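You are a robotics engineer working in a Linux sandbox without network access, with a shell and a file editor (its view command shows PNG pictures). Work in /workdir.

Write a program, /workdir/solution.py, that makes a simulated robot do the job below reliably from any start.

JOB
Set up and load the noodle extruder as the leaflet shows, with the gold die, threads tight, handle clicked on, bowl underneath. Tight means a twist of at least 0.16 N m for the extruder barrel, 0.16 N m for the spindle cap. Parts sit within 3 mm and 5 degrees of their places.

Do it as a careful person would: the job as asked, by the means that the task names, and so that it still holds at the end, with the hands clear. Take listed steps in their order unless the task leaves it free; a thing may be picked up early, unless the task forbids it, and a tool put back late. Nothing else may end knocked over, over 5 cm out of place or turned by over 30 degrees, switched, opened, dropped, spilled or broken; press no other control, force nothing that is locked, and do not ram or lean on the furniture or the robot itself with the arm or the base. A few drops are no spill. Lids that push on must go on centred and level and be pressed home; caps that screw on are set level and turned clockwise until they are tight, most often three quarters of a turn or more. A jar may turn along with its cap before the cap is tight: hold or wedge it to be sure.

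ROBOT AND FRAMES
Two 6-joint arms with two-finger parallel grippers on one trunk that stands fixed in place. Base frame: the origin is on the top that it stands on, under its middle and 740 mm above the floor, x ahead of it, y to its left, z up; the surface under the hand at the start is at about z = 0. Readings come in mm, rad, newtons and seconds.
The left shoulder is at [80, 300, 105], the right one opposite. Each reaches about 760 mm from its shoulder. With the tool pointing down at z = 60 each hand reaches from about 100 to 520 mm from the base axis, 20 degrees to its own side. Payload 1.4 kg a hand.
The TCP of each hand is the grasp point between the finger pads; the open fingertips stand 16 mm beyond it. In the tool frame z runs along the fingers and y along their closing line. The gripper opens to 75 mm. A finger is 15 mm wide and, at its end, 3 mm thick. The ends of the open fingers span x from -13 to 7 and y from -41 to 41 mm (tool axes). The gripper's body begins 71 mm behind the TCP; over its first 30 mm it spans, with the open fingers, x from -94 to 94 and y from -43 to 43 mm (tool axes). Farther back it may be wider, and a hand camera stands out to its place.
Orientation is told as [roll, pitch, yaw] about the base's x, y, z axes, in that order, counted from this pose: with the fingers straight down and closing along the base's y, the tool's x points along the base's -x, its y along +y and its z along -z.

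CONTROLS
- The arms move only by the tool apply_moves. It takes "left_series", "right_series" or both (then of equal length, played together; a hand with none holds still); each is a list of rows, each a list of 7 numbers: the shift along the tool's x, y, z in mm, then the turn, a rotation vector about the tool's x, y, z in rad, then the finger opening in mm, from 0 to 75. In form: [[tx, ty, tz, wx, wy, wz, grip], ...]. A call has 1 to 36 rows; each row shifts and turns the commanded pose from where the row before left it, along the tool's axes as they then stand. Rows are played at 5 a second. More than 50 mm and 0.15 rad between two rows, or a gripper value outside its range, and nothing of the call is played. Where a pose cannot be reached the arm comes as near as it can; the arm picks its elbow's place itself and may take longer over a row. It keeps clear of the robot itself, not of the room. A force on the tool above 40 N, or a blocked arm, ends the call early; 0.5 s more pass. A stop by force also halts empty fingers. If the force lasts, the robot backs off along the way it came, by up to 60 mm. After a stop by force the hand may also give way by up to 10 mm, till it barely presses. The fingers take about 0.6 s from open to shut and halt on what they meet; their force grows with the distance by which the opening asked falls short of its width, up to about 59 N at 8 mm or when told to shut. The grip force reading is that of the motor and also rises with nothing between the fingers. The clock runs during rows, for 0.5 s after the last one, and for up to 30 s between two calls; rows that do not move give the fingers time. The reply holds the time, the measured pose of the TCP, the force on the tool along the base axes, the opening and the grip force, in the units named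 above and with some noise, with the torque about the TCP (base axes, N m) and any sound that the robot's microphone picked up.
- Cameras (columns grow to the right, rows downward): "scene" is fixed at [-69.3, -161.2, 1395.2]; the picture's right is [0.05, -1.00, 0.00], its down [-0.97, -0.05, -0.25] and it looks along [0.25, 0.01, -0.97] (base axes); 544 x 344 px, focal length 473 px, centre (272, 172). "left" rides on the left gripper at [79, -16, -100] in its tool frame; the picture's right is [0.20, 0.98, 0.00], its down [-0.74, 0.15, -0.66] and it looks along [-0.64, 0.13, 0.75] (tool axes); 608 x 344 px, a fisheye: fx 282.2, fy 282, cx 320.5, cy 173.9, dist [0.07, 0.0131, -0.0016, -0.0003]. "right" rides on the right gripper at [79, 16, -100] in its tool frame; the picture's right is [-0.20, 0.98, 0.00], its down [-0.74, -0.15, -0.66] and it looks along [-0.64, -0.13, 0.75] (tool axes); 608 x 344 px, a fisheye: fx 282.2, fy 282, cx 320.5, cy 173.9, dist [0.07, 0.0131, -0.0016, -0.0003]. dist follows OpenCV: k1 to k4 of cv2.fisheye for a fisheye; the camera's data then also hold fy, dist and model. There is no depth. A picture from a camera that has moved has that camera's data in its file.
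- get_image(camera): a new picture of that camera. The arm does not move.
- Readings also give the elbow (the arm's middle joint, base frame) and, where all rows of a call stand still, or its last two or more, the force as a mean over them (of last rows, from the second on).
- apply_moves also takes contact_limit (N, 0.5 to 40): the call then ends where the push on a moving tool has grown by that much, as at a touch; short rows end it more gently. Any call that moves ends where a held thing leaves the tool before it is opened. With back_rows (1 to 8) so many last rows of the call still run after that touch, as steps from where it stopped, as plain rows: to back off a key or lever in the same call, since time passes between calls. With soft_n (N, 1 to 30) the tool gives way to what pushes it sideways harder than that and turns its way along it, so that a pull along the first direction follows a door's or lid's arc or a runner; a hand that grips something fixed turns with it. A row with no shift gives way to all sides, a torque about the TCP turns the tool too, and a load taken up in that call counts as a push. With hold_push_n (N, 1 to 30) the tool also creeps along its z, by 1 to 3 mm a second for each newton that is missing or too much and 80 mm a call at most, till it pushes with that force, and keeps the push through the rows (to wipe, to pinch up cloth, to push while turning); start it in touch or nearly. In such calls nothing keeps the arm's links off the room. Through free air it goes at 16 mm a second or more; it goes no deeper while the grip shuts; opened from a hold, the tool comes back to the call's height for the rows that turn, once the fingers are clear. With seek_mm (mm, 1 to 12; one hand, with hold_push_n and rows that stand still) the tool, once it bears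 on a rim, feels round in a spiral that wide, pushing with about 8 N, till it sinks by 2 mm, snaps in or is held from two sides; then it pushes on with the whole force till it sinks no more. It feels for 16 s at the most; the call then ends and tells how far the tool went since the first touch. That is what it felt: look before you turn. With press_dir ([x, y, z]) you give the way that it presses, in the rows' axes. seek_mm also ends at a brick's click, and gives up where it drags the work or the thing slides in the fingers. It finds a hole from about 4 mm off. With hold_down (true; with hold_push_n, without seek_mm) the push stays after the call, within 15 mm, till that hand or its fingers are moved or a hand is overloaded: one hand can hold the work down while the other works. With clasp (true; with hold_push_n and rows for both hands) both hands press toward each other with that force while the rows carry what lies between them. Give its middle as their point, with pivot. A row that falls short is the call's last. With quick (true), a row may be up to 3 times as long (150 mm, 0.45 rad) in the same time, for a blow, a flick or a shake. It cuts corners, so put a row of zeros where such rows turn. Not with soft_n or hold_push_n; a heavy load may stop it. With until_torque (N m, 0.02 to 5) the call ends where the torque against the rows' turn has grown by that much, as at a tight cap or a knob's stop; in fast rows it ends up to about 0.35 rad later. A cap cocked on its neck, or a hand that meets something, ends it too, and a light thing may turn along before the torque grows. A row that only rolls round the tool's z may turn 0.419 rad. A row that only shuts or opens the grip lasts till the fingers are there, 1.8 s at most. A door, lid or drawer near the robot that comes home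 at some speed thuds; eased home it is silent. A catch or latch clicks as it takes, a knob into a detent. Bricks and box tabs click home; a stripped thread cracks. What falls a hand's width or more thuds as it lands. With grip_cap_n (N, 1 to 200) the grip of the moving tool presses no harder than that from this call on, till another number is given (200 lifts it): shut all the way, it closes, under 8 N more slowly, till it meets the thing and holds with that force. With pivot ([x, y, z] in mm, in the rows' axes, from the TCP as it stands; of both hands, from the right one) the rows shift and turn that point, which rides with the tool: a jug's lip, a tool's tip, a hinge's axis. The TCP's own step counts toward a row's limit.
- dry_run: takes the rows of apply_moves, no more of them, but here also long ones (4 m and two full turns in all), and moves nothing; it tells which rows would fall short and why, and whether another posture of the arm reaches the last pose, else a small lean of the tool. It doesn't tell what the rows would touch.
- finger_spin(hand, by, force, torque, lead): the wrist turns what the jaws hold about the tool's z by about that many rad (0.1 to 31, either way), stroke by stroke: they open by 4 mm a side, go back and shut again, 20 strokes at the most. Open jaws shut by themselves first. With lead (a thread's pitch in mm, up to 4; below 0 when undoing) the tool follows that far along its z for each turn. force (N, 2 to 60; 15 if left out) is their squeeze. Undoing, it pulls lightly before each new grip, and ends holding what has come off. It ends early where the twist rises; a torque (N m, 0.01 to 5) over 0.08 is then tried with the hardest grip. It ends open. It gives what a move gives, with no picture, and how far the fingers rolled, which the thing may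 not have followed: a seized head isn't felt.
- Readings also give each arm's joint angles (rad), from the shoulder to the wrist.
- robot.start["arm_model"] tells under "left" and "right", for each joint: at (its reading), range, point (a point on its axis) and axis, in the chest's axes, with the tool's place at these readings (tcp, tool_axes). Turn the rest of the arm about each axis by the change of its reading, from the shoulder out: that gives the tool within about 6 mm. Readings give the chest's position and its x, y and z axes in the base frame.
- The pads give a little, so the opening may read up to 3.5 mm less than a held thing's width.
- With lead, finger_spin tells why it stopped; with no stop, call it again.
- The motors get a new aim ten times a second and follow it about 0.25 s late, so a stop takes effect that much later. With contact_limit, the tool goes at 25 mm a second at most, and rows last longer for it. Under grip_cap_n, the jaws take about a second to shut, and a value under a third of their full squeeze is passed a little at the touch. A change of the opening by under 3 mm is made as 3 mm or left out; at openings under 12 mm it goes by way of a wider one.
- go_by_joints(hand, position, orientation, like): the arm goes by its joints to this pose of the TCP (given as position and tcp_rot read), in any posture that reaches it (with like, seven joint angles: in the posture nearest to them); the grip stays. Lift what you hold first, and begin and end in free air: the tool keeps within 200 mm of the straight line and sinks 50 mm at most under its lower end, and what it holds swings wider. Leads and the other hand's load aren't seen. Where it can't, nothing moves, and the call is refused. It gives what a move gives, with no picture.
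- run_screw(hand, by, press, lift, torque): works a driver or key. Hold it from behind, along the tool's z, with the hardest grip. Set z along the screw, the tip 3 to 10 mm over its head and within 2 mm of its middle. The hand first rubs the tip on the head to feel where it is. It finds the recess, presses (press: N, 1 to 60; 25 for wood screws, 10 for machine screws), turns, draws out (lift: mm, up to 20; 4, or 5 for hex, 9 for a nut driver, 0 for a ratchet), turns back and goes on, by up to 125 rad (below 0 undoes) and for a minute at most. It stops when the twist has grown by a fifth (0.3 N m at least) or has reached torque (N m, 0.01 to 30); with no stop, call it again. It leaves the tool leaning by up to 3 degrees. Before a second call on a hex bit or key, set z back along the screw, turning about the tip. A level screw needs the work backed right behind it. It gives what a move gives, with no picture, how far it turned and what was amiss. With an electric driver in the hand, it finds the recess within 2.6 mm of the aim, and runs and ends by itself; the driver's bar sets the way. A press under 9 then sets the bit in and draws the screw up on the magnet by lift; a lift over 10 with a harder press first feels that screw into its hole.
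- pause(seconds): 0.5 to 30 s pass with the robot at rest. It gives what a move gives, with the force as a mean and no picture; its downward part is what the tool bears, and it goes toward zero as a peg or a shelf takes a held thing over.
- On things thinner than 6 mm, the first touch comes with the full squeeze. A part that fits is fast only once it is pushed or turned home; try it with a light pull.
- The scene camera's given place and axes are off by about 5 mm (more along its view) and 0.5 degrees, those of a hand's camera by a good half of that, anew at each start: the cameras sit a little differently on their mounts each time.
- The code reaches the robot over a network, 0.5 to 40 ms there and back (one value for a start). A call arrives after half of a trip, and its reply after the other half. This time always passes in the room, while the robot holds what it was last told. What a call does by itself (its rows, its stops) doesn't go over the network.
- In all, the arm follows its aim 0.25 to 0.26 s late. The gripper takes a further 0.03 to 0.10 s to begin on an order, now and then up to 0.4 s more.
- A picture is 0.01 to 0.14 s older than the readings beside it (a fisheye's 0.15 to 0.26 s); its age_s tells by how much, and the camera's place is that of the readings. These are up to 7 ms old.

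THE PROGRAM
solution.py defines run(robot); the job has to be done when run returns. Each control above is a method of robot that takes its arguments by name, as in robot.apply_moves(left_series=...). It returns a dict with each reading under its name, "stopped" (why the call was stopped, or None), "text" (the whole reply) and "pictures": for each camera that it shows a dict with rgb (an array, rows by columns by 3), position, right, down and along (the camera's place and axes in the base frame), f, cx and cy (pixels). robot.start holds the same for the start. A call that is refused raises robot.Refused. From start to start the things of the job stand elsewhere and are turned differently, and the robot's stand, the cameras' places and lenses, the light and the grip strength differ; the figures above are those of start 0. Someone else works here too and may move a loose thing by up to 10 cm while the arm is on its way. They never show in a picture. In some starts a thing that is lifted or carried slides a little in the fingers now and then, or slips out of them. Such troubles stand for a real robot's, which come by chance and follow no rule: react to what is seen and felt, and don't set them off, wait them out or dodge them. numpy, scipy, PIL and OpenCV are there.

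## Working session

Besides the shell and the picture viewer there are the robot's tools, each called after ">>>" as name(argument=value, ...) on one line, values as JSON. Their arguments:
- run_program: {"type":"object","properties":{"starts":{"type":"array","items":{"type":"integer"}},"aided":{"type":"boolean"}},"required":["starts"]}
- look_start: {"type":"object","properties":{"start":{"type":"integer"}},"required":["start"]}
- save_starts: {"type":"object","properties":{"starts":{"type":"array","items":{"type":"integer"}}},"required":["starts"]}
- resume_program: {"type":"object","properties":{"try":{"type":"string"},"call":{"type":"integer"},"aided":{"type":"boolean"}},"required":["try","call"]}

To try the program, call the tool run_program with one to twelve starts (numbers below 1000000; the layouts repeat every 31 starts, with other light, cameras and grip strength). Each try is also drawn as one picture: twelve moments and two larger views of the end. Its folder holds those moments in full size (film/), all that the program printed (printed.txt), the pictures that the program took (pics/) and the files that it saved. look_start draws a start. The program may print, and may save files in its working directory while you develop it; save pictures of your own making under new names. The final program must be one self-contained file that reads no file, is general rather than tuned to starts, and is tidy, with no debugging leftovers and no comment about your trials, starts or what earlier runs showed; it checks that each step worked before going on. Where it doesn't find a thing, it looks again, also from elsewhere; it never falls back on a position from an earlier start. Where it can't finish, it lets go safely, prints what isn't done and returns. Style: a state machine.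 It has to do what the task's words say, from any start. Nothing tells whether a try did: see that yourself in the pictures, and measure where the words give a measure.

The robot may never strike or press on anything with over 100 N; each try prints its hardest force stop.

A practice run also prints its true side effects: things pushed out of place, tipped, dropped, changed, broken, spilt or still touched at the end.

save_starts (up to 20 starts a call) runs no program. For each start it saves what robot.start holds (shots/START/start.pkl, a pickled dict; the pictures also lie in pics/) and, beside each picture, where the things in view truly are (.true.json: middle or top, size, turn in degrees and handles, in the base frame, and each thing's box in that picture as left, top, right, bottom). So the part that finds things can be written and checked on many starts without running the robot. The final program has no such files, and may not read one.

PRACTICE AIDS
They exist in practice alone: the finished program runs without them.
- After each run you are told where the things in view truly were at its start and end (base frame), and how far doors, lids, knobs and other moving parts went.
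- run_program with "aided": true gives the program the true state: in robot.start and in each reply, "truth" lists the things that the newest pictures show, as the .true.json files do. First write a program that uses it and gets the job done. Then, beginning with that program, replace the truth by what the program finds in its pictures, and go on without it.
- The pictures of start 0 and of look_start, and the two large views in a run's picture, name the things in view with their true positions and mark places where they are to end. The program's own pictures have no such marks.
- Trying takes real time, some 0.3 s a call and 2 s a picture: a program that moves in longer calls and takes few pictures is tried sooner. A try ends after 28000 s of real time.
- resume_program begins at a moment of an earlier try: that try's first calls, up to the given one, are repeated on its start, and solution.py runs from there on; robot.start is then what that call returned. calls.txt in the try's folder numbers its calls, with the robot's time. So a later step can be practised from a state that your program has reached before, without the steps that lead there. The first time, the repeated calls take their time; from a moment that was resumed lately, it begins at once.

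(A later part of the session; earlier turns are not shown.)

```bash
cd /workdir; cat src/55_vision.py src/70_cell.py
```

```text
# ---------------------------------------------------- finding and measuring

# Mean and spread of the tints, taken against that of the table in the same camera.
COLOURS = {"table": ((-0.01, 0, -0.1), (0.03, 0.03, 0.4)), "mat": ((-0.12, 0.32, -0.35), (0.08, 0.1, 0.4)),
           "wood": ((0.21, -0.22, -0.05), (0.04, 0.05, 0.25)), "shaded wood": ((0.3, -0.38, -0.5), (0.06, 0.09, 0.3)),
           "brown": ((0.37, -0.16, -0.55), (0.08, 0.07, 0.35)), "gold": ((0.42, -0.8, -0.95), (0.12, 0.25, 0.4)),
           "pale gold": ((0.29, -0.53, -0.55), (0.05, 0.07, 0.35)),
           "dough": ((0.16, -0.13, -0.15), (0.03, 0.04, 0.25)), "white": ((0.09, 0.04, 0.05), (0.025, 0.03, 0.2)),
           "steel": ((0.1, 0.01, -0.5), (0.04, 0.06, 0.5)), "red": ((0.8, -0.08, -0.7), (0.2, 0.12, 0.4))}
WORKSPACE = np.array([[0, -620], [530, 720]])
BOARD = 8.0
TRUNK = fixture("trunk", [Lathe([(0, 0), (65, 0), (65, 10), (20, 10), (20, 300)])] + [
    shape for y in (-300, 300) for shape in (Box([20, y - 105, 0], [105, y + 105, 10]),
                                             Lathe([(0, 0), (50, 0), (50, 150), (0, 150)], at=(60, y, 0)))])


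def learn_table_tint(model, views):
    ground = np.mgrid[150:450:10, 0:600:10, 0:1].reshape(3, -1).T * [1, model.side, 1]
    tints = np.vstack([v.sample(v.tint, ground[v.shows(ground)]) for v in views if v.model is model])
    model.table_tint = np.median(tints[(tints[:, 0] < -0.01) & (np.abs(tints[:, 1] + 0.05) < 0.15)], 0)


def colour_share(view, points, colours):
    """How likely the picture has one of the colours at each point."""
    tint = view.sample(view.tint, points) - view.model.table_tint
    odds = {name: (1 + norm((tint - mean) / spread) ** 2 / 6) ** -4.5 / np.prod(spread) ** 0.7
            for name, (mean, spread) in COLOURS.items()}
    return sum(odds[name] for name in colours) / sum(odds.values())


def visible_edges(view, part, blockers, spacing):
    """Edge points of the part that the view shows, their pixels and their normals in the picture."""
    points, along = part.edges(view.eye, spacing * norm(part.middle - view.eye) / view.focal[0])
    seen = np.flatnonzero(view.shows(points, blockers))
    seen = seen[np.unique(view.project(points[seen]) // (0.6 * spacing) @ [1, 1000], return_index=True)[1]]
    points, pixels = points[seen], view.project(points[seen])
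    return points, pixels, unit(view.project(points + 0.1 * along[seen]) - pixels) @ [[0, 1], [-1, 0]]


def nearest_edges(view, pixels, normals, reach):
    """How far along each normal the likeliest edge lies, and how clear it is (0 to 1)."""
    steps = np.arange(-int(2 * reach) - 3, int(2 * reach) + 4) / 2
    beside = np.array([-1.5, 0, 1.5])[:, None] * (normals @ [[0, 1], [-1, 0]])[:, None, None]
    grid = pixels[:, None, None] + steps[:, None, None] * normals[:, None, None] + beside
    colour = cv2.remap(view.lab, grid.astype(np.float32).reshape(len(pixels), -1, 2), None, cv2.INTER_CUBIC,
                       borderMode=cv2.BORDER_REPLICATE).reshape(len(pixels), len(steps), 3, 3)
    slope = norm((colour[:, 2:] - colour[:, :-2]).mean(2))
    crossing = norm(colour[:, 2:-2, 0] - colour[:, 2:-2, 2]) / 3
    before, here, after, steps = slope[:, :-2], slope[:, 1:-1], slope[:, 2:], steps[2:-2]
    clear = np.maximum(here - crossing, 0) * ((here >= before) & (here > after))
    best = np.arange(len(pixels)), (clear / (clear + 4) * np.exp(-0.5 * (steps / (0.6 * reach)) ** 2)).argmax(1)
    fraction = 0.25 * (before - after)[best] / np.minimum((before - 2 * here + after)[best], -1e-6)
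    return steps[best[1]] + np.clip(fraction, -0.25, 0.25), clear[best] ** 2 / (clear[best] ** 2 + 6)


def misfit(pose, prior, point):
    """The shift of the point and the turn that lead from the prior to the pose."""
    change = pose @ inverse(prior)
    return np.r_[apply(change, point) - point, rotvec(change)]


def fit_edges(parts, spreads, views, slacks, reaches, blockers=()):
    """Moves the parts, and the views within their slack, till their edges match the pictures.

    A spread is (mm, degrees), a slack is in mm. Returns for each part the share
    of its edge points that found an edge, and the number of these points.
    """
    starts = [part.pose for part in parts] + [view.tool for view in views]
    pivots = [part.middle for part in parts] + [view.eye for view in views]
    spreads = list(spreads) + [(slack + 1e-3, slack / 4 + 1e-3) for slack in slacks]
    prior = (np.repeat(np.array(spreads) * [1, DEG], 3, 1).ravel()) ** -2.0
    poses = list(starts)
    for reach in reaches:
        normal = np.diag(prior)
        gradient = -prior * np.concatenate([misfit(*each) for each in zip(poses, starts, pivots)])
        centres = [apply(pose @ inverse(start), pivot) for pose, start, pivot in zip(poses, starts, pivots)]
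        hits, counts = np.zeros(len(parts)), np.zeros(len(parts))
        for (i, part), (j, view) in itertools.product(enumerate(parts), enumerate(views, len(parts))):
            others = [other for other in parts if other is not part] + list(blockers)
            points, pixels, normals = visible_edges(view, part, others, 3 if reach < 4 else 4)
            if len(points) < 4:
                continue
            offset, clear = nearest_edges(view, pixels, normals, reach)
            rate = np.stack([((view.project(points + 0.1 * axis) - pixels) * normals).sum(1) * 10
                             for axis in np.eye(3)], 1)
            slope = np.c_[rate, np.cross(points - centres[i], rate), -rate, -np.cross(points - centres[j], rate)]
            weight = clear / (1 + (offset / (0.3 * reach)) ** 2) / max(1, reach / 2) ** 2
            index = np.r_[6 * i:6 * i + 6, 6 * j:6 * j + 6]
            normal[np.ix_(index, index)] += slope.T @ (slope * weight[:, None])
            gradient[index] += slope.T @ (weight * offset)
            hits[i] += (clear * np.exp(-(offset / 1.1) ** 2)).sum()
            counts[i] += len(points)
        steps = np.linalg.solve(normal, gradient).reshape(-1, 6)
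        poses = [shift(step[:3]) @ about(centre, spin(step[3:])) @ pose
                 for step, centre, pose in zip(steps, centres, poses)]
        for part, pose in zip(parts, poses):
            part.pose = pose
        for view, pose in zip(views, poses[len(parts):]):
            view.place(pose)
    return hits / (counts + 10), counts


def best_fit(options, spreads, views, slacks, blockers):
    """Fits each list of parts; returns supports and parts of the one whose last part fits best, and moves the views."""
    tries = []
    for parts in options:
        own = [copy(view) for view in views]
        tries.append((fit_edges(parts, spreads, own, slacks, (10, 8, 6, 5, 4, 3, 2, 2), blockers)[0], parts, own))
    supports, parts, moved = max(tries, key=lambda each: each[0][-1])
    for view, other in zip(views, moved):
        view.place(other.tool)
    return supports, parts


def best_views(views, point, count, blockers=()):
    """The nearest views that show the surroundings of the point."""
    around = point + np.vstack([np.eye(3), -np.eye(3)]) * 15
    worth = np.array([view.shows(around, blockers).mean() / norm(point - view.eye) for view in views])
    return [views[i] for i in np.argsort(-worth)[:count] if worth[i] > max(0.3 * worth.max(), 5e-4)]


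def resting_poses(part, tilts, headings=18):
    """Ways for the part to lie on a level top at z = 0, with its middle over the origin."""
    poses = []
    for tilt in tilts:
        lying = turn(Y, tilt * DEG) @ shift(-part.centre * Z)
        lying = shift(-part.at(lying).corners[:, 2].min() * Z) @ lying
        count = headings + 6 if not part.round else 1 if tilt % 180 == 0 else 6 if tilt < 30 else headings
        poses.extend(turn(Z, np.arange(count) * 2 * np.pi / count) @ lying)
    return np.array(poses)


def ground_grid(region, step):
    x, y = (np.arange(low, high, step) for low, high in region.T)
    return np.stack(np.meshgrid(x, y, [0.0], indexing="ij"), -1)[:, :, 0]


def colour_votes(views, masks, points, colours):
    """For each point, the weight of the views that show one of the colours there, and that of all."""
    share, seen = np.zeros((2,) + points.shape[:-1])
    for view, mask in zip(views, masks):
        weight = view.sample(mask, points) * (300 / norm(points - view.eye)) ** 2
        share[weight > 0] += weight[weight > 0] * colour_share(view, points[weight > 0], colours)
        seen += weight
    return share, seen


def coloured_spots(part, views, masks, region, blockers):
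    """Free places where the views agree on a patch of the colour and size of one on the part."""
    ground, spots = ground_grid(region, 7), []
    free = np.all([other.distance(ground + 18 * Z) > 10 for other in blockers], 0)
    for colours, centre, radius in [(part.colours, part.centre, part.radius)] + part.marks:
        heights = apply(resting_poses(part, part.rests), centre * Z[None])[:, 0, 2]
        contrast = np.zeros(ground.shape[:2])
        for height in {round(h / 12) * 12 for h in heights}:
            share, seen = colour_votes(views, masks, ground + (height + BOARD / 2) * Z, colours)
            inner, outer = (ndimage.gaussian_filter(share, s * radius / 7)
                            / (ndimage.gaussian_filter(seen, s * radius / 7) + 0.3) for s in (0.5, 1.6))
            contrast = np.maximum(contrast, free * (inner - 0.8 * outer))
        peaks = (contrast == ndimage.maximum_filter(contrast, 5)) & (contrast > max(0.04, 0.15 * contrast.max()))
        spots.extend(ground[peaks][np.argsort(-contrast[peaks])[:5]])
    return spots


def line_up(part, pose, views, stride, blur):
    """Shifts the pose to where its edges line up best with the pictures; returns a score too."""
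    span = np.arange(-4, 5) * stride
    offsets = np.array(list(itertools.product(span, span, (-BOARD / 2, BOARD / 2) if blur < 3 else (0,))))
    score, total = np.zeros(len(offsets)), 5
    for view in views:
        points, _, normals = visible_edges(view, part.at(pose), (), 7)
        score += (view.sample(view.grain(blur), points + offsets[:, None]) @ (normals @ [1, -1j]) ** 2).real
        total += len(points)
    return score.max() / total, shift(offsets[score.argmax()]) @ pose


def rough_poses(part, spot, views, breadth):
    """The likeliest ways for the part to rest near the spot, with their scores."""
    extent = min(120, max(norm(shape.corners - part.centre * Z).max() for shape in part.shapes))
    coarse = []
    for tilt in part.rests:
        tried = [line_up(part, pose, views, extent / 8, 3 if extent < 45 else 5)
                 for pose in shift(spot + BOARD / 2 * Z) @ resting_poses(part, [tilt], 9 + 9 * breadth)]
        coarse += sorted(tried, key=first)[-breadth * max(2, 6 // len(part.rests)):]
    return [max((line_up(part, about(part.at(pose).middle, turn(Z, angle * DEG)) @ pose, views, 1 + extent / 40, 2)
                 for angle in (-7, -3.5, 0, 3.5, 7)), key=first) for _, pose in coarse]


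def colour_match(part, views):
    inside = apply(part.pose, part.centre * Z + part.radius * 0.6 * np.vstack([np.eye(3), -np.eye(3)]) * [1, 1, 0.3])
    shares = np.concatenate([colour_share(view, inside[view.shows(inside)], part.colours) for view in views])
    return shares.sum() / (len(shares) + 1)


def search(part, views, masks, region, blockers, breadth):
    """Fitted guesses at the part's pose within the region, as (merit, part), the best first."""
    guesses, found = [], []
    for spot in coloured_spots(part, views, masks, region, blockers):
        near = best_views(views, spot + 25 * Z, 3 + breadth, blockers)
        guesses += [(score * (0.25 + colour_match(part.at(pose), near)), part.at(pose))
                    for score, pose in rough_poses(part, spot, near, breadth)
                    if near and not any(map(part.at(pose).overlaps, blockers))]
    for _, guess in sorted(guesses, key=first, reverse=True)[:8 * breadth]:
        near = [copy(view) for view in best_views(views, guess.middle, 6, blockers)]
        if near:
            support = fit_edges([guess], [(8, 12)], near, [1.0] * len(near), (8, 6, 5, 4, 3, 2.5, 2, 2), blockers)[0][0]
            found.append((support * min(1, 0.4 + 1.5 * colour_match(guess, near)), guess))
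    return sorted(found, key=first, reverse=True)


def identify(parts, views, region, blockers):
    """Finds the parts in the views, no two at one place; returns those that were not found.

    A second pass is broader and less strict, and also allows for parts that have toppled.
    """
    missing, blockers = list(parts), [*blockers, TRUNK]
    for least, breadth in ((0.52, 1), (0.4, 3)):
        masks = [view.past(blockers) for view in views if missing]
        guesses = [(merit, part, guess) for part in missing for merit, guess in search(
            replace(part, rests=part.rests + (breadth > 1) * part.falls), views, masks, region, blockers, breadth)]
        for merit, part, guess in sorted(guesses, key=first, reverse=True):
            if part in missing and merit > least and not any(map(guess.overlaps, blockers)):
                part.pose = guess.pose
                missing.remove(part)
                blockers.append(part)
    return missing


def find_leaflet(points, random):
    """The slab under the slanted sheet of feature points behind the parts, if there is one."""
    points = points[((points > [300, -600, 40]) & (points < [750, 600, 400])).all(1)]
    if len(points) < 30:
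        return []
    a, b, c = points[random.integers(len(points), size=(3, 200))]
    normals = unit(np.cross(b - a, c - a))
    inliers = (np.abs(((points[:, None] - a) * normals).sum(-1)) < 3) & (norm(normals) > 0.5)
    sheet = points[inliers[:, inliers.sum(0).argmax()]]
    normal = np.linalg.svd(sheet - sheet.mean(0), full_matrices=False)[2][2]
    normal = normal * -np.sign(normal[0])
    pose = shift(sheet.mean(0))
    pose[:3, :3] = np.c_[unit(np.cross(Z, normal)), unit(np.cross(normal, np.cross(Z, normal))), normal]
    low, high = np.percentile(apply(inverse(pose), sheet), (0.5, 99.5), axis=0)
    return [fixture("leaflet", [Box([low[0] - 30, low[1] - 100, -60], [high[0] + 30, high[1] + 30, 2])], pose)]


def bare_spots(views, height):
    """Points of the table (at z = 0) with nothing but table or mat around them."""
    ground = ground_grid(np.array([[70, -390], [500, 660]]), 10)
    share, seen = colour_votes(views, [view.free for view in views], ground + height * Z, ("table", "mat"))
    bare = ndimage.gaussian_filter(share, 1) > 0.5 * ndimage.gaussian_filter(seen, 1) + 0.1
    return ground[ndimage.distance_transform_edt(np.pad(bare, 1))[1:-1, 1:-1] > 5.5]
# --------------------------------------------------------- room to move in

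# Joint angles of the left arm from which its camera sees its half of the table, all well above it.
SURVEY = np.array([
    [-8, -8, 118, 81, 44, -89], [-4, -34, 128, 75, 48, -101], [-69, -16, 133, 75, 60, -82], [-63, -35, 122, 73, 24, -50],
    [-45, -18, 108, 82, -18, -57], [-83, -31, 117, 81, 16, 63], [48, -17, 111, 81, -8, 2], [12, -26, 116, 78, -2, 27],
    [-51, -8, 131, -26, 15, 64], [-9, -21, 137, 18, -57, 99], [8, -30, 133, 56, -58, 85], [61, -33, 137, 65, -52, 90],
    [-35, 18, 58, 79, -19, 89], [-58, -3, 95, 72, 21, 70], [44, -6, 98, 79, -39, -43], [81, -29, 121, 78, -19, -69],
    [34, -34, 115, 69, -14, -25]]) * DEG
PARK = np.array([15, -20, 100, 70, 0, 0]) * DEG
UNSURVEYED = fixture("far side", [Box([525, -900, 0], [900, 900, 95]), Box([640, -900, 0], [900, 900, 900])])
CUBE = np.array(list(itertools.product((-1, 1), repeat=3)))
POLE = np.array([[0, 0, 0], [-60, 0, 900.0]])


class Cell:
    """The arms and the things on the table; finds free ways and viewpoints among them."""

    def __init__(self, robot):
        self.arms = [Arm(robot, name) for name in SIDES]
        self.parts, self.table = make_parts(), 0.0
        self.stand = self.parts["stand"]
        self.fixtures, self.whereabouts = [], {}
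        self.random = np.random.default_rng(0)

    def partner(self, arm):
        return self.arms[arm is self.arms[0]]

    def things(self, *without):
        """What is known to stand on the table."""
        without += tuple(arm.load for arm in self.arms)
        things = [part for part in [*self.parts.values(), *self.fixtures] if part.pose is not None and part not in without]
        if self.stand.pose is None and self.stand in self.whereabouts:
            last = self.whereabouts[self.stand]
            top = self.stand.at(last).corners[:, 2].max()
            things.append(fixture("stand, somewhere", [Box([-180, -135, 0], [180, 135, top])], last))
        return things

    def lose(self, part, pose):
        """Notes that the part is not at this pose, though probably near it."""
        self.whereabouts[part], part.pose = pose, None

    def confirm(self, part, views, *others):
        """Refines the pose of a thing that stands still; raises Setback if it is not there."""
        if not views:
            return
        blockers = [*self.things(part), *others, *(arm.hand for arm in self.arms)]
        turns = turn(Z, np.array([0] if part.round else [-8, -4, 0, 4, 8]) * DEG)
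        lined = max((line_up(part, pose, views, 3, 3) for pose in about(part.middle, turns) @ part.pose), key=first)[1]
        (support,), (fitted,) = best_fit([[part.at(part.pose)], [part.at(lined)]], [(5, 5)], views,
                                         [0] + [2.5] * (len(views) - 1), blockers)
        if support < 0.35:
            self.lose(part, part.pose)
            raise Setback(f"the {part.name} is not where it was")
        part.pose = fitted.pose

    def gaps(self, arm, q, opening, loaded=True, without=None, partner_at=None):
        """For each set of joint angles: the height over the table, the gap to things, and that to the robot."""
        centres, radii = arm.balls(arm.model.frames(q), opening, loaded)
        height = centres[..., 2] - self.table
        near = np.min([thing.distance(centres) for thing in [*self.things(without), UNSURVEYED]], 0)

        # The controller guards the robot by the readings alone, and wants a wide berth.
        frames, partner = link_frames(arm.side, q), self.partner(arm)
        centres, foot = arm.balls(frames, opening, loaded)[0], np.array([60, 300 * arm.side, 0])
        hand, shoulder, elbow = centres[:, len(LINK_BALLS):], frames[:, None, 1, :3, 3], frames[:, None, 2, :3, 3]
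        own = np.minimum(segment_distance(centres, *POLE) - 50, norm(centres) - 88)
        own[:, len(LINK_BALLS):] = np.min([own[:, len(LINK_BALLS):], segment_distance(hand, foot, foot + 60 * Z) - 70,
                                           norm(hand - shoulder) - 65, segment_distance(hand, shoulder, elbow) - 45], 0)
        for angles in [partner.q] if partner_at is None else partner_at:
            others, sizes = partner.balls(link_frames(partner.side, angles), partner.opening, True)
            own = np.minimum(own, (cdist(centres.reshape(-1, 3), others) - sizes - 60).min(1).reshape(own.shape))
        return (np.array([height, near, own]) - radii).min(-1).T

    def detours(self, arm, ends):
        """Random joint angles around and above the straight ways between the two ends, the nearest first."""
        tools, normal = arm.model.tool(ends), self.random.normal
        share, scatter = self.random.uniform(-0.5, 1.5, (120, 1)).clip(0, 1), self.random.uniform(0.2, 1, (120, 1))
        offsets = share * (tools[1] - tools[0])[:3, 3] + scatter * normal([0, 0, 80], [80, 80, 60], (120, 3))
        q = np.vstack([arm.model.joints(shift(offsets) @ tools[0] @ spin(share * rotvec(inverse(tools[0]) @ tools[1]))),
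                       ends[0] + share * (ends[1] - ends[0])
                       + scatter * normal([0, -15, -5, 5, 0, 0], [25, 25, 25, 30, 20, 20], (120, 6)) * DEG,
                       PARK * arm.mirror])
        q = q[joint_room(q) > 2 * DEG]
        return q[np.argsort(joint_distance(q[:, None], ends).sum(1))]

    def route(self, arm, goal, margin):
        """Corners of a way in joint space that keeps the margin, less near its ends; None if none is found.

        A tree of paths grows from either end, till the two meet.
        """
        ends = np.array([arm.q, goal])
        at_ends = self.gaps(arm, ends, arm.opening) - 1.5

        def free(q):
            growth = joint_distance(q[:, None], ends)[..., None] * [0.15, 0.15, 0.02]
            needed = np.minimum((at_ends + growth).min(1), [margin + BOARD, margin, 3])
            return (self.gaps(arm, q, arm.opening) > needed).all(1)

        def reach(a, b):
            way = np.linspace(a, b, int(joint_distance(a, b) / 14) + 3)
            clear = free(way[1:])
            return b if clear.all() else way[int(0.75 * clear.argmin())]

        def grow(tree, target):
            path = min(tree, key=lambda each: joint_distance(each[-1], target))
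            tree.append([*path, reach(path[-1], target)])
            return tree[-1]

        trees, detours = ([[arm.q]], [[goal]]), self.detours(arm, ends)
        for count, target in enumerate([goal, *detours[free(detours)]]):
            one = grow(trees[count % 2], target)
            other = grow(trees[1 - count % 2], one[-1])
            if other[-1] is one[-1]:
                path, corners = (one + other[-2::-1])[::(-1) ** count], []
                while len(path) > 1:
                    path = path[next((i for i in range(len(path) - 1, 1, -1) if reach(path[0], path[i]) is path[i]), 1):]
                    corners.append(path[0])
                return corners
        return None

    def way(self, arm, goal):
        """The route with as wide a berth as there is."""
        routes = (self.route(arm, goal, margin) for margin in (70, 40, 20, 12) if joint_room(goal) > 0)
        return next((corners for corners in routes if corners is not None), None)

    def go(self, arm, goal):
        corners = self.way(arm, goal)
        if corners is None:
            raise Setback(f"no free way for the {arm.name} arm")
        arm.travel(corners)

    def park(self, arm):
        if joint_distance(arm.q, PARK * arm.mirror) > 30:
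            self.go(arm, PARK * arm.mirror)

    def viewpoint(self, arm, target, distance, elevation, unlike=(), partner_at=None):
        """Cost and joint angles of a clear view of the target, as square as may be to those from the eyes in `unlike`."""
        heading, roll, rise, sideways, upward, scale = self.random.uniform(
            [-180, -180, 8, -30, 8, 0.9], [180, 180, 85, 30, 26, 1.8], (12000, 6)).T
        cameras = (shift(target) @ turn(Z, heading * DEG) @ turn(Y, (90 + rise) * DEG) @ turn(Z, roll * DEG)
                   @ shift(-distance * scale[:, None] * Z) @ turn(Y, sideways * DEG) @ turn(X, -upward * DEG))
        q = arm.model.joints(cameras @ inverse(arm.model.mount))
        eyes = cameras[:, :3, 3]
        cost = 1.5 * scale + ((rise - elevation) / 35) ** 2 + joint_distance(q, arm.q) / 3000
        for eye in unlike:
            cost += 2 * (unit(eyes - target) @ unit(eye - target)) ** 2
        order = np.flatnonzero(joint_room(q) > 3 * DEG)
        order = order[np.argsort(cost[order])]
        partner = self.partner(arm)
        others, sizes = partner.balls(partner.model.frames(partner.q if partner_at is None else partner_at[0]), 40, False)
        tall = [thing for thing in self.things() if thing.distance(target) > 30]
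        around = target + np.vstack([CUBE * 25, CUBE * 25, CUBE * [70, 70, 20] - 55 * Z])
        around[:, 2] = np.maximum(around[:, 2], 10)
        options = [(np.inf, np.full(6, np.nan))]
        for batch in np.array_split(order, len(order) // 150 + 1) if len(order) else ():
            for i in batch[(self.gaps(arm, q[batch], arm.opening, partner_at=partner_at) > [60, 50, 8]).all(1)]:
                clear = (segment_distance(others[:, None], eyes[i], around[:8]) > sizes[:, None]).all(0).mean()
                options.append((cost[i] + 4 * (1 - arm.would_see(q[i], around, tall)) + 2 * (1 - clear), q[i]))
            if len(options) > 120:
                break
        return min(options, key=first)

    def look_at(self, arms, target, distance, elevation, unlike=(), partner_at=None):
        """A view of the target by the arm that has the best one, in a list that is empty if none has."""
        for _ in range(3):
            options = [(*self.viewpoint(arm, target, distance, elevation, unlike, partner_at), arm) for arm in arms]
            cost, q, arm = min(options, key=first)
            corners = self.way(arm, q) if np.isfinite(cost) else None
            if corners is not None:
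                arm.travel(corners)
                return [arm.look()]
        return []

    def sweep(self, arm):
        """Views of the arm's half of the table, from other places each time."""
        q = SURVEY * arm.mirror + self.random.uniform(-6, 6, SURVEY.shape) * DEG
        views = []
        for angles in q[(joint_room(q) > 0) & (self.gaps(arm, q, arm.opening) > [60, 30, 8]).all(1)]:
            self.go(arm, angles)
            views.append(arm.look())
        self.park(arm)
        return views
```

```bash
cd /workdir; cat src/75_steps.py; cat dev/tail.py dev/ed.py
```

```text
# ------------------------------------------------- the steps and their grasps

class State(Enum):
    SURVEY, FIND, PICK, SET_DOWN, CARRY, SEAT, SCREW, PRESS, CHECK, RECOVER, FINISH, END = (auto() for _ in range(12))


SPINS = turn(Z, np.arange(0, 360, 10) * DEG)


def grips(heights, leans, depth, rolls=(0, 180), swings=(0,), out=0):
    """Tool poses in a part's frame; the pads meet it `depth` beyond the TCP and `out` from its axis."""
    return np.array([shift([-out, 0, height]) @ turn(Y, -lean * DEG) @ DOWN @ turn(Z, roll * DEG)
                     @ turn(Y, swing * DEG) @ shift(-depth * Z)
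                     for height, lean, roll, swing in itertools.product(heights, leans, rolls, swings)])


def backed_off(tools, distance):
    """The tool poses drawn back and up, along the pads."""
    closing = tools[..., :3, 1]
    return shift(distance * unit(Z - closing[..., 2:] * closing - tools[..., :3, 2])) @ tools


@dataclass
class Step:
    """How one part is held and put on. Heights are those of its foot over the stand's."""
    name: str
    holds: np.ndarray
    width: float          # between the fingers that hold it
    force: float          # of the grip
    entry: float          # height at which it meets the assembly,
    release: float        # at which it is let go,
    seat: float           # and at which it is home
    lays: tuple = (0,)    # tilts at which it may be set down
    opening: float = OPEN
    parting: float = OPEN  # the opening that lets go of it
    twins: np.ndarray = field(default_factory=SPINS.copy)  # turns that leave its shape as it is
    fastening: State = State.CHECK
    working: np.ndarray = None  # tool poses for screwing or pressing it
    play: float = 2.2     # how far off the axis it may end
    sideways: bool = False

    def fits(self, width):
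        """Whether fingers that have shut to this width can be holding the part."""
        return 0.85 * self.width - 1 < width < self.width + 12

    @property
    def places(self):
        """The part's poses at the release, in the stand's frame; the bowl's make room for the hand by leaning to it."""
        return shift(self.release * Z) @ SPINS @ turn(Y, -3 * DEG * self.sideways)

    def ways_in(self, stand, tools):
        """Lists of tool poses that lead from free air to just over the entry, given the poses at the release."""
        over = self.entry - self.release + 7
        if not self.sideways:
            return [[shift(height * Z) @ tools for height in (over + 28, over)]]
        side = np.sign((tools[..., :3, 3:] - stand[:3, 3:])[..., 0] @ stand[:3, 1])[..., None] * stand[:3, 1]
        return [[shift(96 * out * side + (over + up) * Z) @ about(stand[:3, 3], turn(Z, out * swing * DEG)) @ tools
                 for out, up in ((1, 30), (1, 3), (0.5, 2), (0, 0))] for swing in (0, -30, 30)]


def make_steps():
    both_ends = np.vstack([SPINS, about(31 * Z, DOWN) @ SPINS])
    return [
        Step("gold die", grips([16], [12, 22, 35, 65], 10), 43.6, 25, 93, 86, 81.3, opening=70, parting=54),
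        Step("barrel", np.vstack([grips([44, 58], [35, 50, 65, 80, 90], 3), grips([8], [100, 115, 130], 3)]), 49.2, 30, 93, 87, 81.3, (0, 95),
             fastening=State.SCREW, working=grips([58], [22, 30, 42], 4, [0])),
        Step("dough", grips([51], [20, 32, 45, 60, 75], 6), 34, 2, 159.3, 122, 84, (0, 90), parting=55, twins=both_ends, play=5),
        Step("piston", grips([19], [12, 25, 35, 45, 65], 10), 14.8, 20, 159.3, 149, 146, opening=50, parting=24),
        Step("cap", grips([15], [45, 60, 72, 85, 100, 115], 3), 56.8, 30, 159.3, 153, 147, (0, 90),
             fastening=State.SCREW, working=grips([15], [42, 52], 3, [0])),
        Step("handle", grips([13], [25, 35, 45, 55], 8), 23, 55, 239, 229.5, 227.5, opening=55, parting=50,
             twins=SPINS[::18], fastening=State.PRESS, working=grips([21.4], [25, 35, 45, 55], 16)),
        Step("bowl", grips([31], [18], 8, (90, -90), (-25, -35, -45), 45), 3.6, 40, 15, 15, 15,
             opening=22, parting=14, sideways=True)]


class Planner:
    """Chooses arms and grasps by the room that they leave."""

    def __init__(self, cell):
        self.cell, self.spots = cell, np.zeros((0, 3))

    def effort(self, arm, tools, opening, without=None, floor=BOARD):
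        """The cost of taking the tool through the poses along axis 0; infinite where it cannot go."""
        q = np.moveaxis(arm.model.joints(np.array(tools)), 0, -2)
        room = joint_room(q).min(-1) / DEG - 2.5
        cost, able = np.full(room.shape, np.inf), room > 0
        if able.any():
            parked = [PARK * self.cell.partner(arm).mirror]
            gaps = self.cell.gaps(arm, q[able].reshape(-1, 6), opening, False, without, parked)
            gaps = gaps.reshape(able.sum(), -1, 3).min(1)
            slack = np.c_[room[able] / 6, (gaps + [2 - floor, 2, 0]) / [3, 4, 5]]
            cost[able] = np.where((slack > 0).all(1), (1 / slack.clip(1e-6)).sum(1), np.inf)
            cost[able] += 0.2 * np.maximum(BOARD - gaps[:, 0], 0)
        return cost

    def on_table(self, step, arm, pose, holds, twins):
        """Costs and tool poses, by hold and twin, of taking the part from the pose or leaving it there."""
        part, tools = self.cell.parts[step.name], pose @ twins @ holds[:, None]
        floor = np.clip(part.at(pose).corners[:, 2].min() - self.cell.table, -3, BOARD + 2)
        cost = self.effort(arm, [backed_off(tools, d) for d in (0, 25, 65)], step.opening, part, floor)
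        return cost + max(0, -arm.side * pose[1, 3]) / 150, tools

    def on_stand(self, step, arm, holds):
        """Costs by way in, hold and spin, and tool poses by hold and spin, of putting the part on the assembly."""
        stand, part = self.cell.stand.pose, self.cell.parts[step.name]
        tools = stand @ step.places @ holds[:, None]
        cost = np.maximum([self.effort(arm, way, step.width, part) for way in step.ways_in(stand, tools)],
                          self.effort(arm, [tools, backed_off(tools, 45)], step.parting, part))
        return cost + 2.5 * (not part.round) * np.abs(SPINS[:, 0, 0]), tools

    def lay_poses(self, step):
        """Ways for the part to rest on free and bare places of the table."""
        part = self.cell.parts[step.name]
        room = np.min([thing.distance(self.spots + 20 * Z) for thing in self.cell.things(part)], 0)
        free, chosen = self.spots[room > 70], []
        for spot in free[np.argsort(-np.minimum(room[room > 70], 110) + 0.3 * norm(free - [290, 0, 0]))]:
            if len(chosen) < 7 and all(norm(spot - other) > 80 for other in chosen):
                chosen.append(spot)
        return [shift(spot + self.cell.table * Z) @ pose for spot in chosen for pose in resting_poses(part, step.lays, 8)]

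    def by_arm(self, step, pose=None):
        """The least cost for each arm and hold at a pose on the table, or else on the assembly."""
        return np.array([self.on_stand(step, arm, step.holds)[0].min((0, 2)) if pose is None else
                         self.on_table(step, arm, pose, step.holds, step.twins)[0].min(1) for arm in self.cell.arms])

    def pick(self, step):
        """The arm, its hold, and whether the part has to be set down on the way; names the part's pose to suit."""
        pose = self.cell.parts[step.name].pose
        here, home = self.by_arm(step, pose), self.by_arm(step)
        total, relayed = here + home, False
        if total.min() > 12 and not (step.sideways and np.isfinite(total.min())):
            stops = [self.by_arm(step, lay) for lay in self.lay_poses(step)]
            detour = np.min([here + stop + (stop + home).min() for stop in stops] + [here + np.inf], 0)
            if detour.min() + 4 < total.min():
                total, relayed = detour, True
        if np.isinf(total.min()):
            raise Setback(f"no grasp takes the {step.name} to its place")
        index, hold = np.unravel_index(total.argmin(), total.shape)
        cost = self.on_table(step, self.cell.arms[index], pose, step.holds[[hold]], step.twins)[0]
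        self.cell.parts[step.name].pose = pose @ step.twins[cost[0].argmin()]
        return self.cell.arms[index], step.holds[hold], relayed

    def set_down(self, step, arm):
        """The tool pose at which to leave the held part, so that it can best be taken on from there."""
        home, options = self.by_arm(step), []
        for lay in self.lay_poses(step):
            cost, tools = self.on_table(step, arm, lay, inverse(arm.hold)[None], step.twins)
            if np.isfinite(cost.min()):
                options.append((cost.min() + min((self.by_arm(step, lay) + home).min(), 500), tools[0, cost.argmin()]))
        if not options:
            raise Setback(f"no room to set the {step.name} down")
        return min(options, key=first)[1]

    def stroke(self, step):
        """The arm, the grip and the falling angles of the longest stroke that screws the part on."""
        angles, options = np.arange(360, -360, -5) * DEG, []
        for arm, grip in itertools.product(self.cell.arms, step.working):
            tools = self.cell.stand.pose @ shift(step.release * Z) @ turn(Z, angles) @ grip
            cost = self.effort(arm, [tools, shift(-6 * Z) @ tools, backed_off(tools, 40)], OPEN)
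            for run, in ndimage.find_objects(ndimage.label(cost < 9)[0]):
                options.append((min(len(angles[run]), 30) - cost[run].mean(), arm, grip, angles[run][:30]))
        if not options or len(max(options, key=first)[3]) < 7:
            raise Setback(f"no room to turn the {step.name}")
        return max(options, key=first)[1:]

    def poke(self, step, pose):
        """The arm and the most upright tool pose at which shut fingers press on the part."""
        tools = pose @ SPINS @ step.working[:, None]
        cost = np.array([self.effort(arm, [shift(height * Z) @ tools for height in (10, 35)], 0) for arm in self.cell.arms])
        cost += 6 * tools[..., 2, 2]
        index, *which = np.unravel_index(cost.argmin(), cost.shape)
        if np.isinf(cost.min()):
            raise Setback(f"no room to press the {step.name}")
        return self.cell.arms[index], tools[tuple(which)]
"""Development wrapper: logs, keeps views and job states."""
import sys,os,time,pickle,glob,traceback,io
os.environ['OMP_NUM_THREADS']=os.environ['OPENBLAS_NUM_THREADS']='1'
sys.path.insert(0,'/workdir/dev')
import lib
from lib import *
cv2.setNumThreads(1);np.set_printoptions(precision=2,suppress=True,linewidth=200)
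NAMES={'stand':'noodle extruder stand','gold die':'round hole die','slotted die':'slotted die','barrel':'extruder barrel','dough':'buckwheat dough roll','piston':'extruder piston','cap':'spindle cap','handle':'spindle handle','bowl':'blue noodle bowl'}
SPY=None
def the_spy(): return SPY
class Spy:
    def __init__(s,r): s.r=r;s.start=r.start;s.Refused=r.Refused;s.n=0;s.truth={};s.t=0;s.fmax=0
    def __reduce__(s): return the_spy,()
    def call(s,name,k):
        s.n+=1;r=getattr(s.r,name)(**k);s.t=r.get('time',s.t)
        for t in r.get('truth') or []:
            old=s.truth.get(t['name'])
            if old and t['name'] not in s.own and norm(np.array(old['centre'])-t['centre'])>3: log('  TRUTH moved',t['name'],old['centre'],'->',t['centre'],old.get('yaw'),t.get('yaw'))
            s.truth[t['name']]=t
        s.grip=(r.get('left_grip_force'),r.get('right_grip_force'))
        if r.get('stopped'): log('  STOP',r['stopped'],r['left_torque'],r['right_torque'])
        if 'heard' in r['text']: log('  heard',r['text'].partition('heard')[2].partition('\n')[0])
        return r
    own=()
    def get_image(s,**k): return s.call('get_image',k)
    def apply_moves(s,**k): return s.call('apply_moves',k)
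    def go_by_joints(s,**k): return s.call('go_by_joints',k)
def log(*a): print(f'[{SPY.n}]',*a,flush=True)
def slim(v):
    v=copy(v)
    for k in('lab','tint','free'): v.__dict__.pop(k,0)
    v.grains={};return v
def true_offset(name):
    a,b=SPY.truth.get(NAMES[name]),SPY.truth.get(NAMES['stand'])
    if not(a and b): return ''
    S=shift(b['centre'])@turn(Z,b['yaw']*DEG)@shift([0,5,-46.5]);return f"true c {apply(inverse(S),a['centre']).round(1)} tilt {a['tilt']}"
MID={'gold die':11,'barrel':39,'dough':31,'piston':12,'cap':46,'handle':11,'bowl':18.5}
def wrap(obj,name,after):
    f=getattr(obj,name)
    def g(*a,**k):
        r=f(*a,**k);after(r,*a,**k);return r
    setattr(obj,name,g)
COUNT=[0];FITS=[]
def keep(parts,views,blockers):
    COUNT[0]+=1;pickle.dump(([replace(p,shapes=list(p.shapes)) for p in parts],[slim(v) for v in views],blockers),open(f'fits/{COUNT[0]}.pkl','wb'));return COUNT[0]
def best_fit_logged(options,spreads,views,slacks,blockers,f=lib.best_fit):
    before=[p.pose for p in options[0]];r=f(options,spreads,views,slacks,blockers)
    log(f'  fit#{keep(r[1],views,blockers)} n{len(options)}',*(f'{p.name} {s:.2f} d{misfit(p.pose,b,p.middle)[:3].round(1)} r{norm(misfit(p.pose,b,p.middle)[3:])/DEG:.1f}' for s,p,b in zip(*r,before)));return r
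def on_close(r,job,stand,part,views,blockers):
    o=inverse(r)@part.pose
    log(f'  CLOSE#{keep([stand.at(r),part],views,blockers)} {part.name} c {apply(o,MID[part.name]*Z).round(1)} tilt {tilt_of(o)/DEG:.1f}',true_offset(part.name),'eyes',*[apply(inverse(r),v.eye).round().astype(int) for v in views])
def on_lower(r,job,tool,depth,guided=None):
    log(f'  lower {r:.1f}/{depth:.1f} off',misfit(job.arm.tool,tool,tool[:3,3])[:2].round(1),'F',job.arm.force)
def install():
    lib.best_fit=best_fit_logged;wrap(Job,'fit_closely',on_close);wrap(Job,'lower',on_lower)
    wrap(Job,'rub',lambda r,job,over,inside:log('  RUB',(over[:3,3]-job.arm.tool[:3,3]).round(1)))
    wrap(Arm,'shut',lambda r,a,f:log('  shut',a.name,a.width,SPY.grip))
    wrap(Arm,'settle',lambda r,a,pose,tolerance=1.2,point=(0,0,0),step=10:tolerance<1.3 and log('  settled',misfit(a.tool,pose,apply(pose,point))[:3].round(1)))
    wrap(lib,'identify',lambda r,parts,*a:log('  identify',{p.name:None if p.pose is None else p.middle.round().tolist() for p in parts}))
    wrap(Planner,'pick',lambda r,p,step:log('  plan',r[0].name,'lean',round(tilt_of(r[1]@DOWN)/DEG),'relay',r[2]))
    wrap(Cell,'viewpoint',lambda r,*a,**k:np.isinf(r[0]) and log('  no viewpoint',a[1].name))
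    wrap(Job,'twist',lambda r,job,tools:log('  twist',r,'/',len(tools),'T',job.arm.torque,'F',job.arm.force))
    fo=Arm.follow
    def follow(s,poses,push=(0,0,0),still=1,**k):
        fo(s,poses,push,still,**k)
        if sys._getframe(1).f_code.co_name=='tighten': print(s.torque[2],end=' ')
        if push[2]<-3: log('   push',push[2],'F',s.force,'off',(s.tool[:3,3]-poses[-1][:3,3]).round(1))
    Arm.follow=follow
def upgrade(job,robot):
    for k,v in dict(way=0).items(): job.__dict__.setdefault(k,v)
    for a in job.cell.arms:
        if not hasattr(a,'drift'):
            a.drift,a.friction,a.heading=np.zeros(6),np.array([.3,.3,.3,.4,.4,.4])*DEG,np.zeros(6)
            a.probe=[v for v in pickle.load(open(os.path.dirname(RESUME[0])+'/../survey_views.pkl','rb')) if v.model.side==a.side][0];a.probe.model=a.model
RESUME=[None]
def drive(robot,resume=None,until=None):
    global SPY
    sys.stdout=open('out.txt','w');SPY=Spy(robot);install();os.makedirs('fits',exist_ok=True);os.makedirs('jobs',exist_ok=True)
    if resume:
        RESUME[0]=resume
        job,state,SPY.n,SPY.truth=pickle.load(open(resume,'rb'));fresh={s.name:s for s in make_steps()};job.steps=[fresh[s.name] for s in job.steps];[job.cell.parts[k].__dict__.update({a:b for a,b in p.__dict__.items() if a!='pose'}) for k,p in make_parts().items() if k!='stand'];upgrade(job,robot)
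    else: job,state=Job(SPY),State.SURVEY
    t0=time.time();import cProfile;pr=cProfile.Profile();pr.enable()
    try:
        while state is not State.END:
            name=job.steps[0].name if job.steps else ''
            SPY.own=(NAMES.get(name),)
            log(f'== {state.name} {name} t={SPY.t:.0f} real={time.time()-t0:.0f} cpu={time.process_time():.0f}')
            if job.surveyed:
                if job.views: pickle.dump([slim(v) for v in job.views],open('survey_views.pkl','wb'));job.views=[]
                [setattr(a,'probe',slim(a.probe)) for a in job.cell.arms];pickle.dump((job,state,SPY.n,SPY.truth),open(f'jobs/{SPY.n}.pkl','wb'))
            if until and until(job,state): break
            state=job.advance(state)
    except Exception: traceback.print_exc(file=sys.stdout)
    pr.disable();pr.dump_stats('prof')
    log('END',[s.name for s in job.steps],f't={SPY.t:.0f} real={time.time()-t0:.0f}')
def sub(f,a,b):
    f='/workdir/src/'+f;t=open(f).read();assert t.count(a)==1,(f,a,t.count(a));open(f,'w').write(t.replace(a,b))

def between(f,a,b,new):
    f='/workdir/src/'+f;t=open(f).read();assert t.count(a)==1,(a,t.count(a));i=t.index(a);j=t.index(b,i+1) if b else len(t);open(f,'w').write(t[:i]+new+t[j:])
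```

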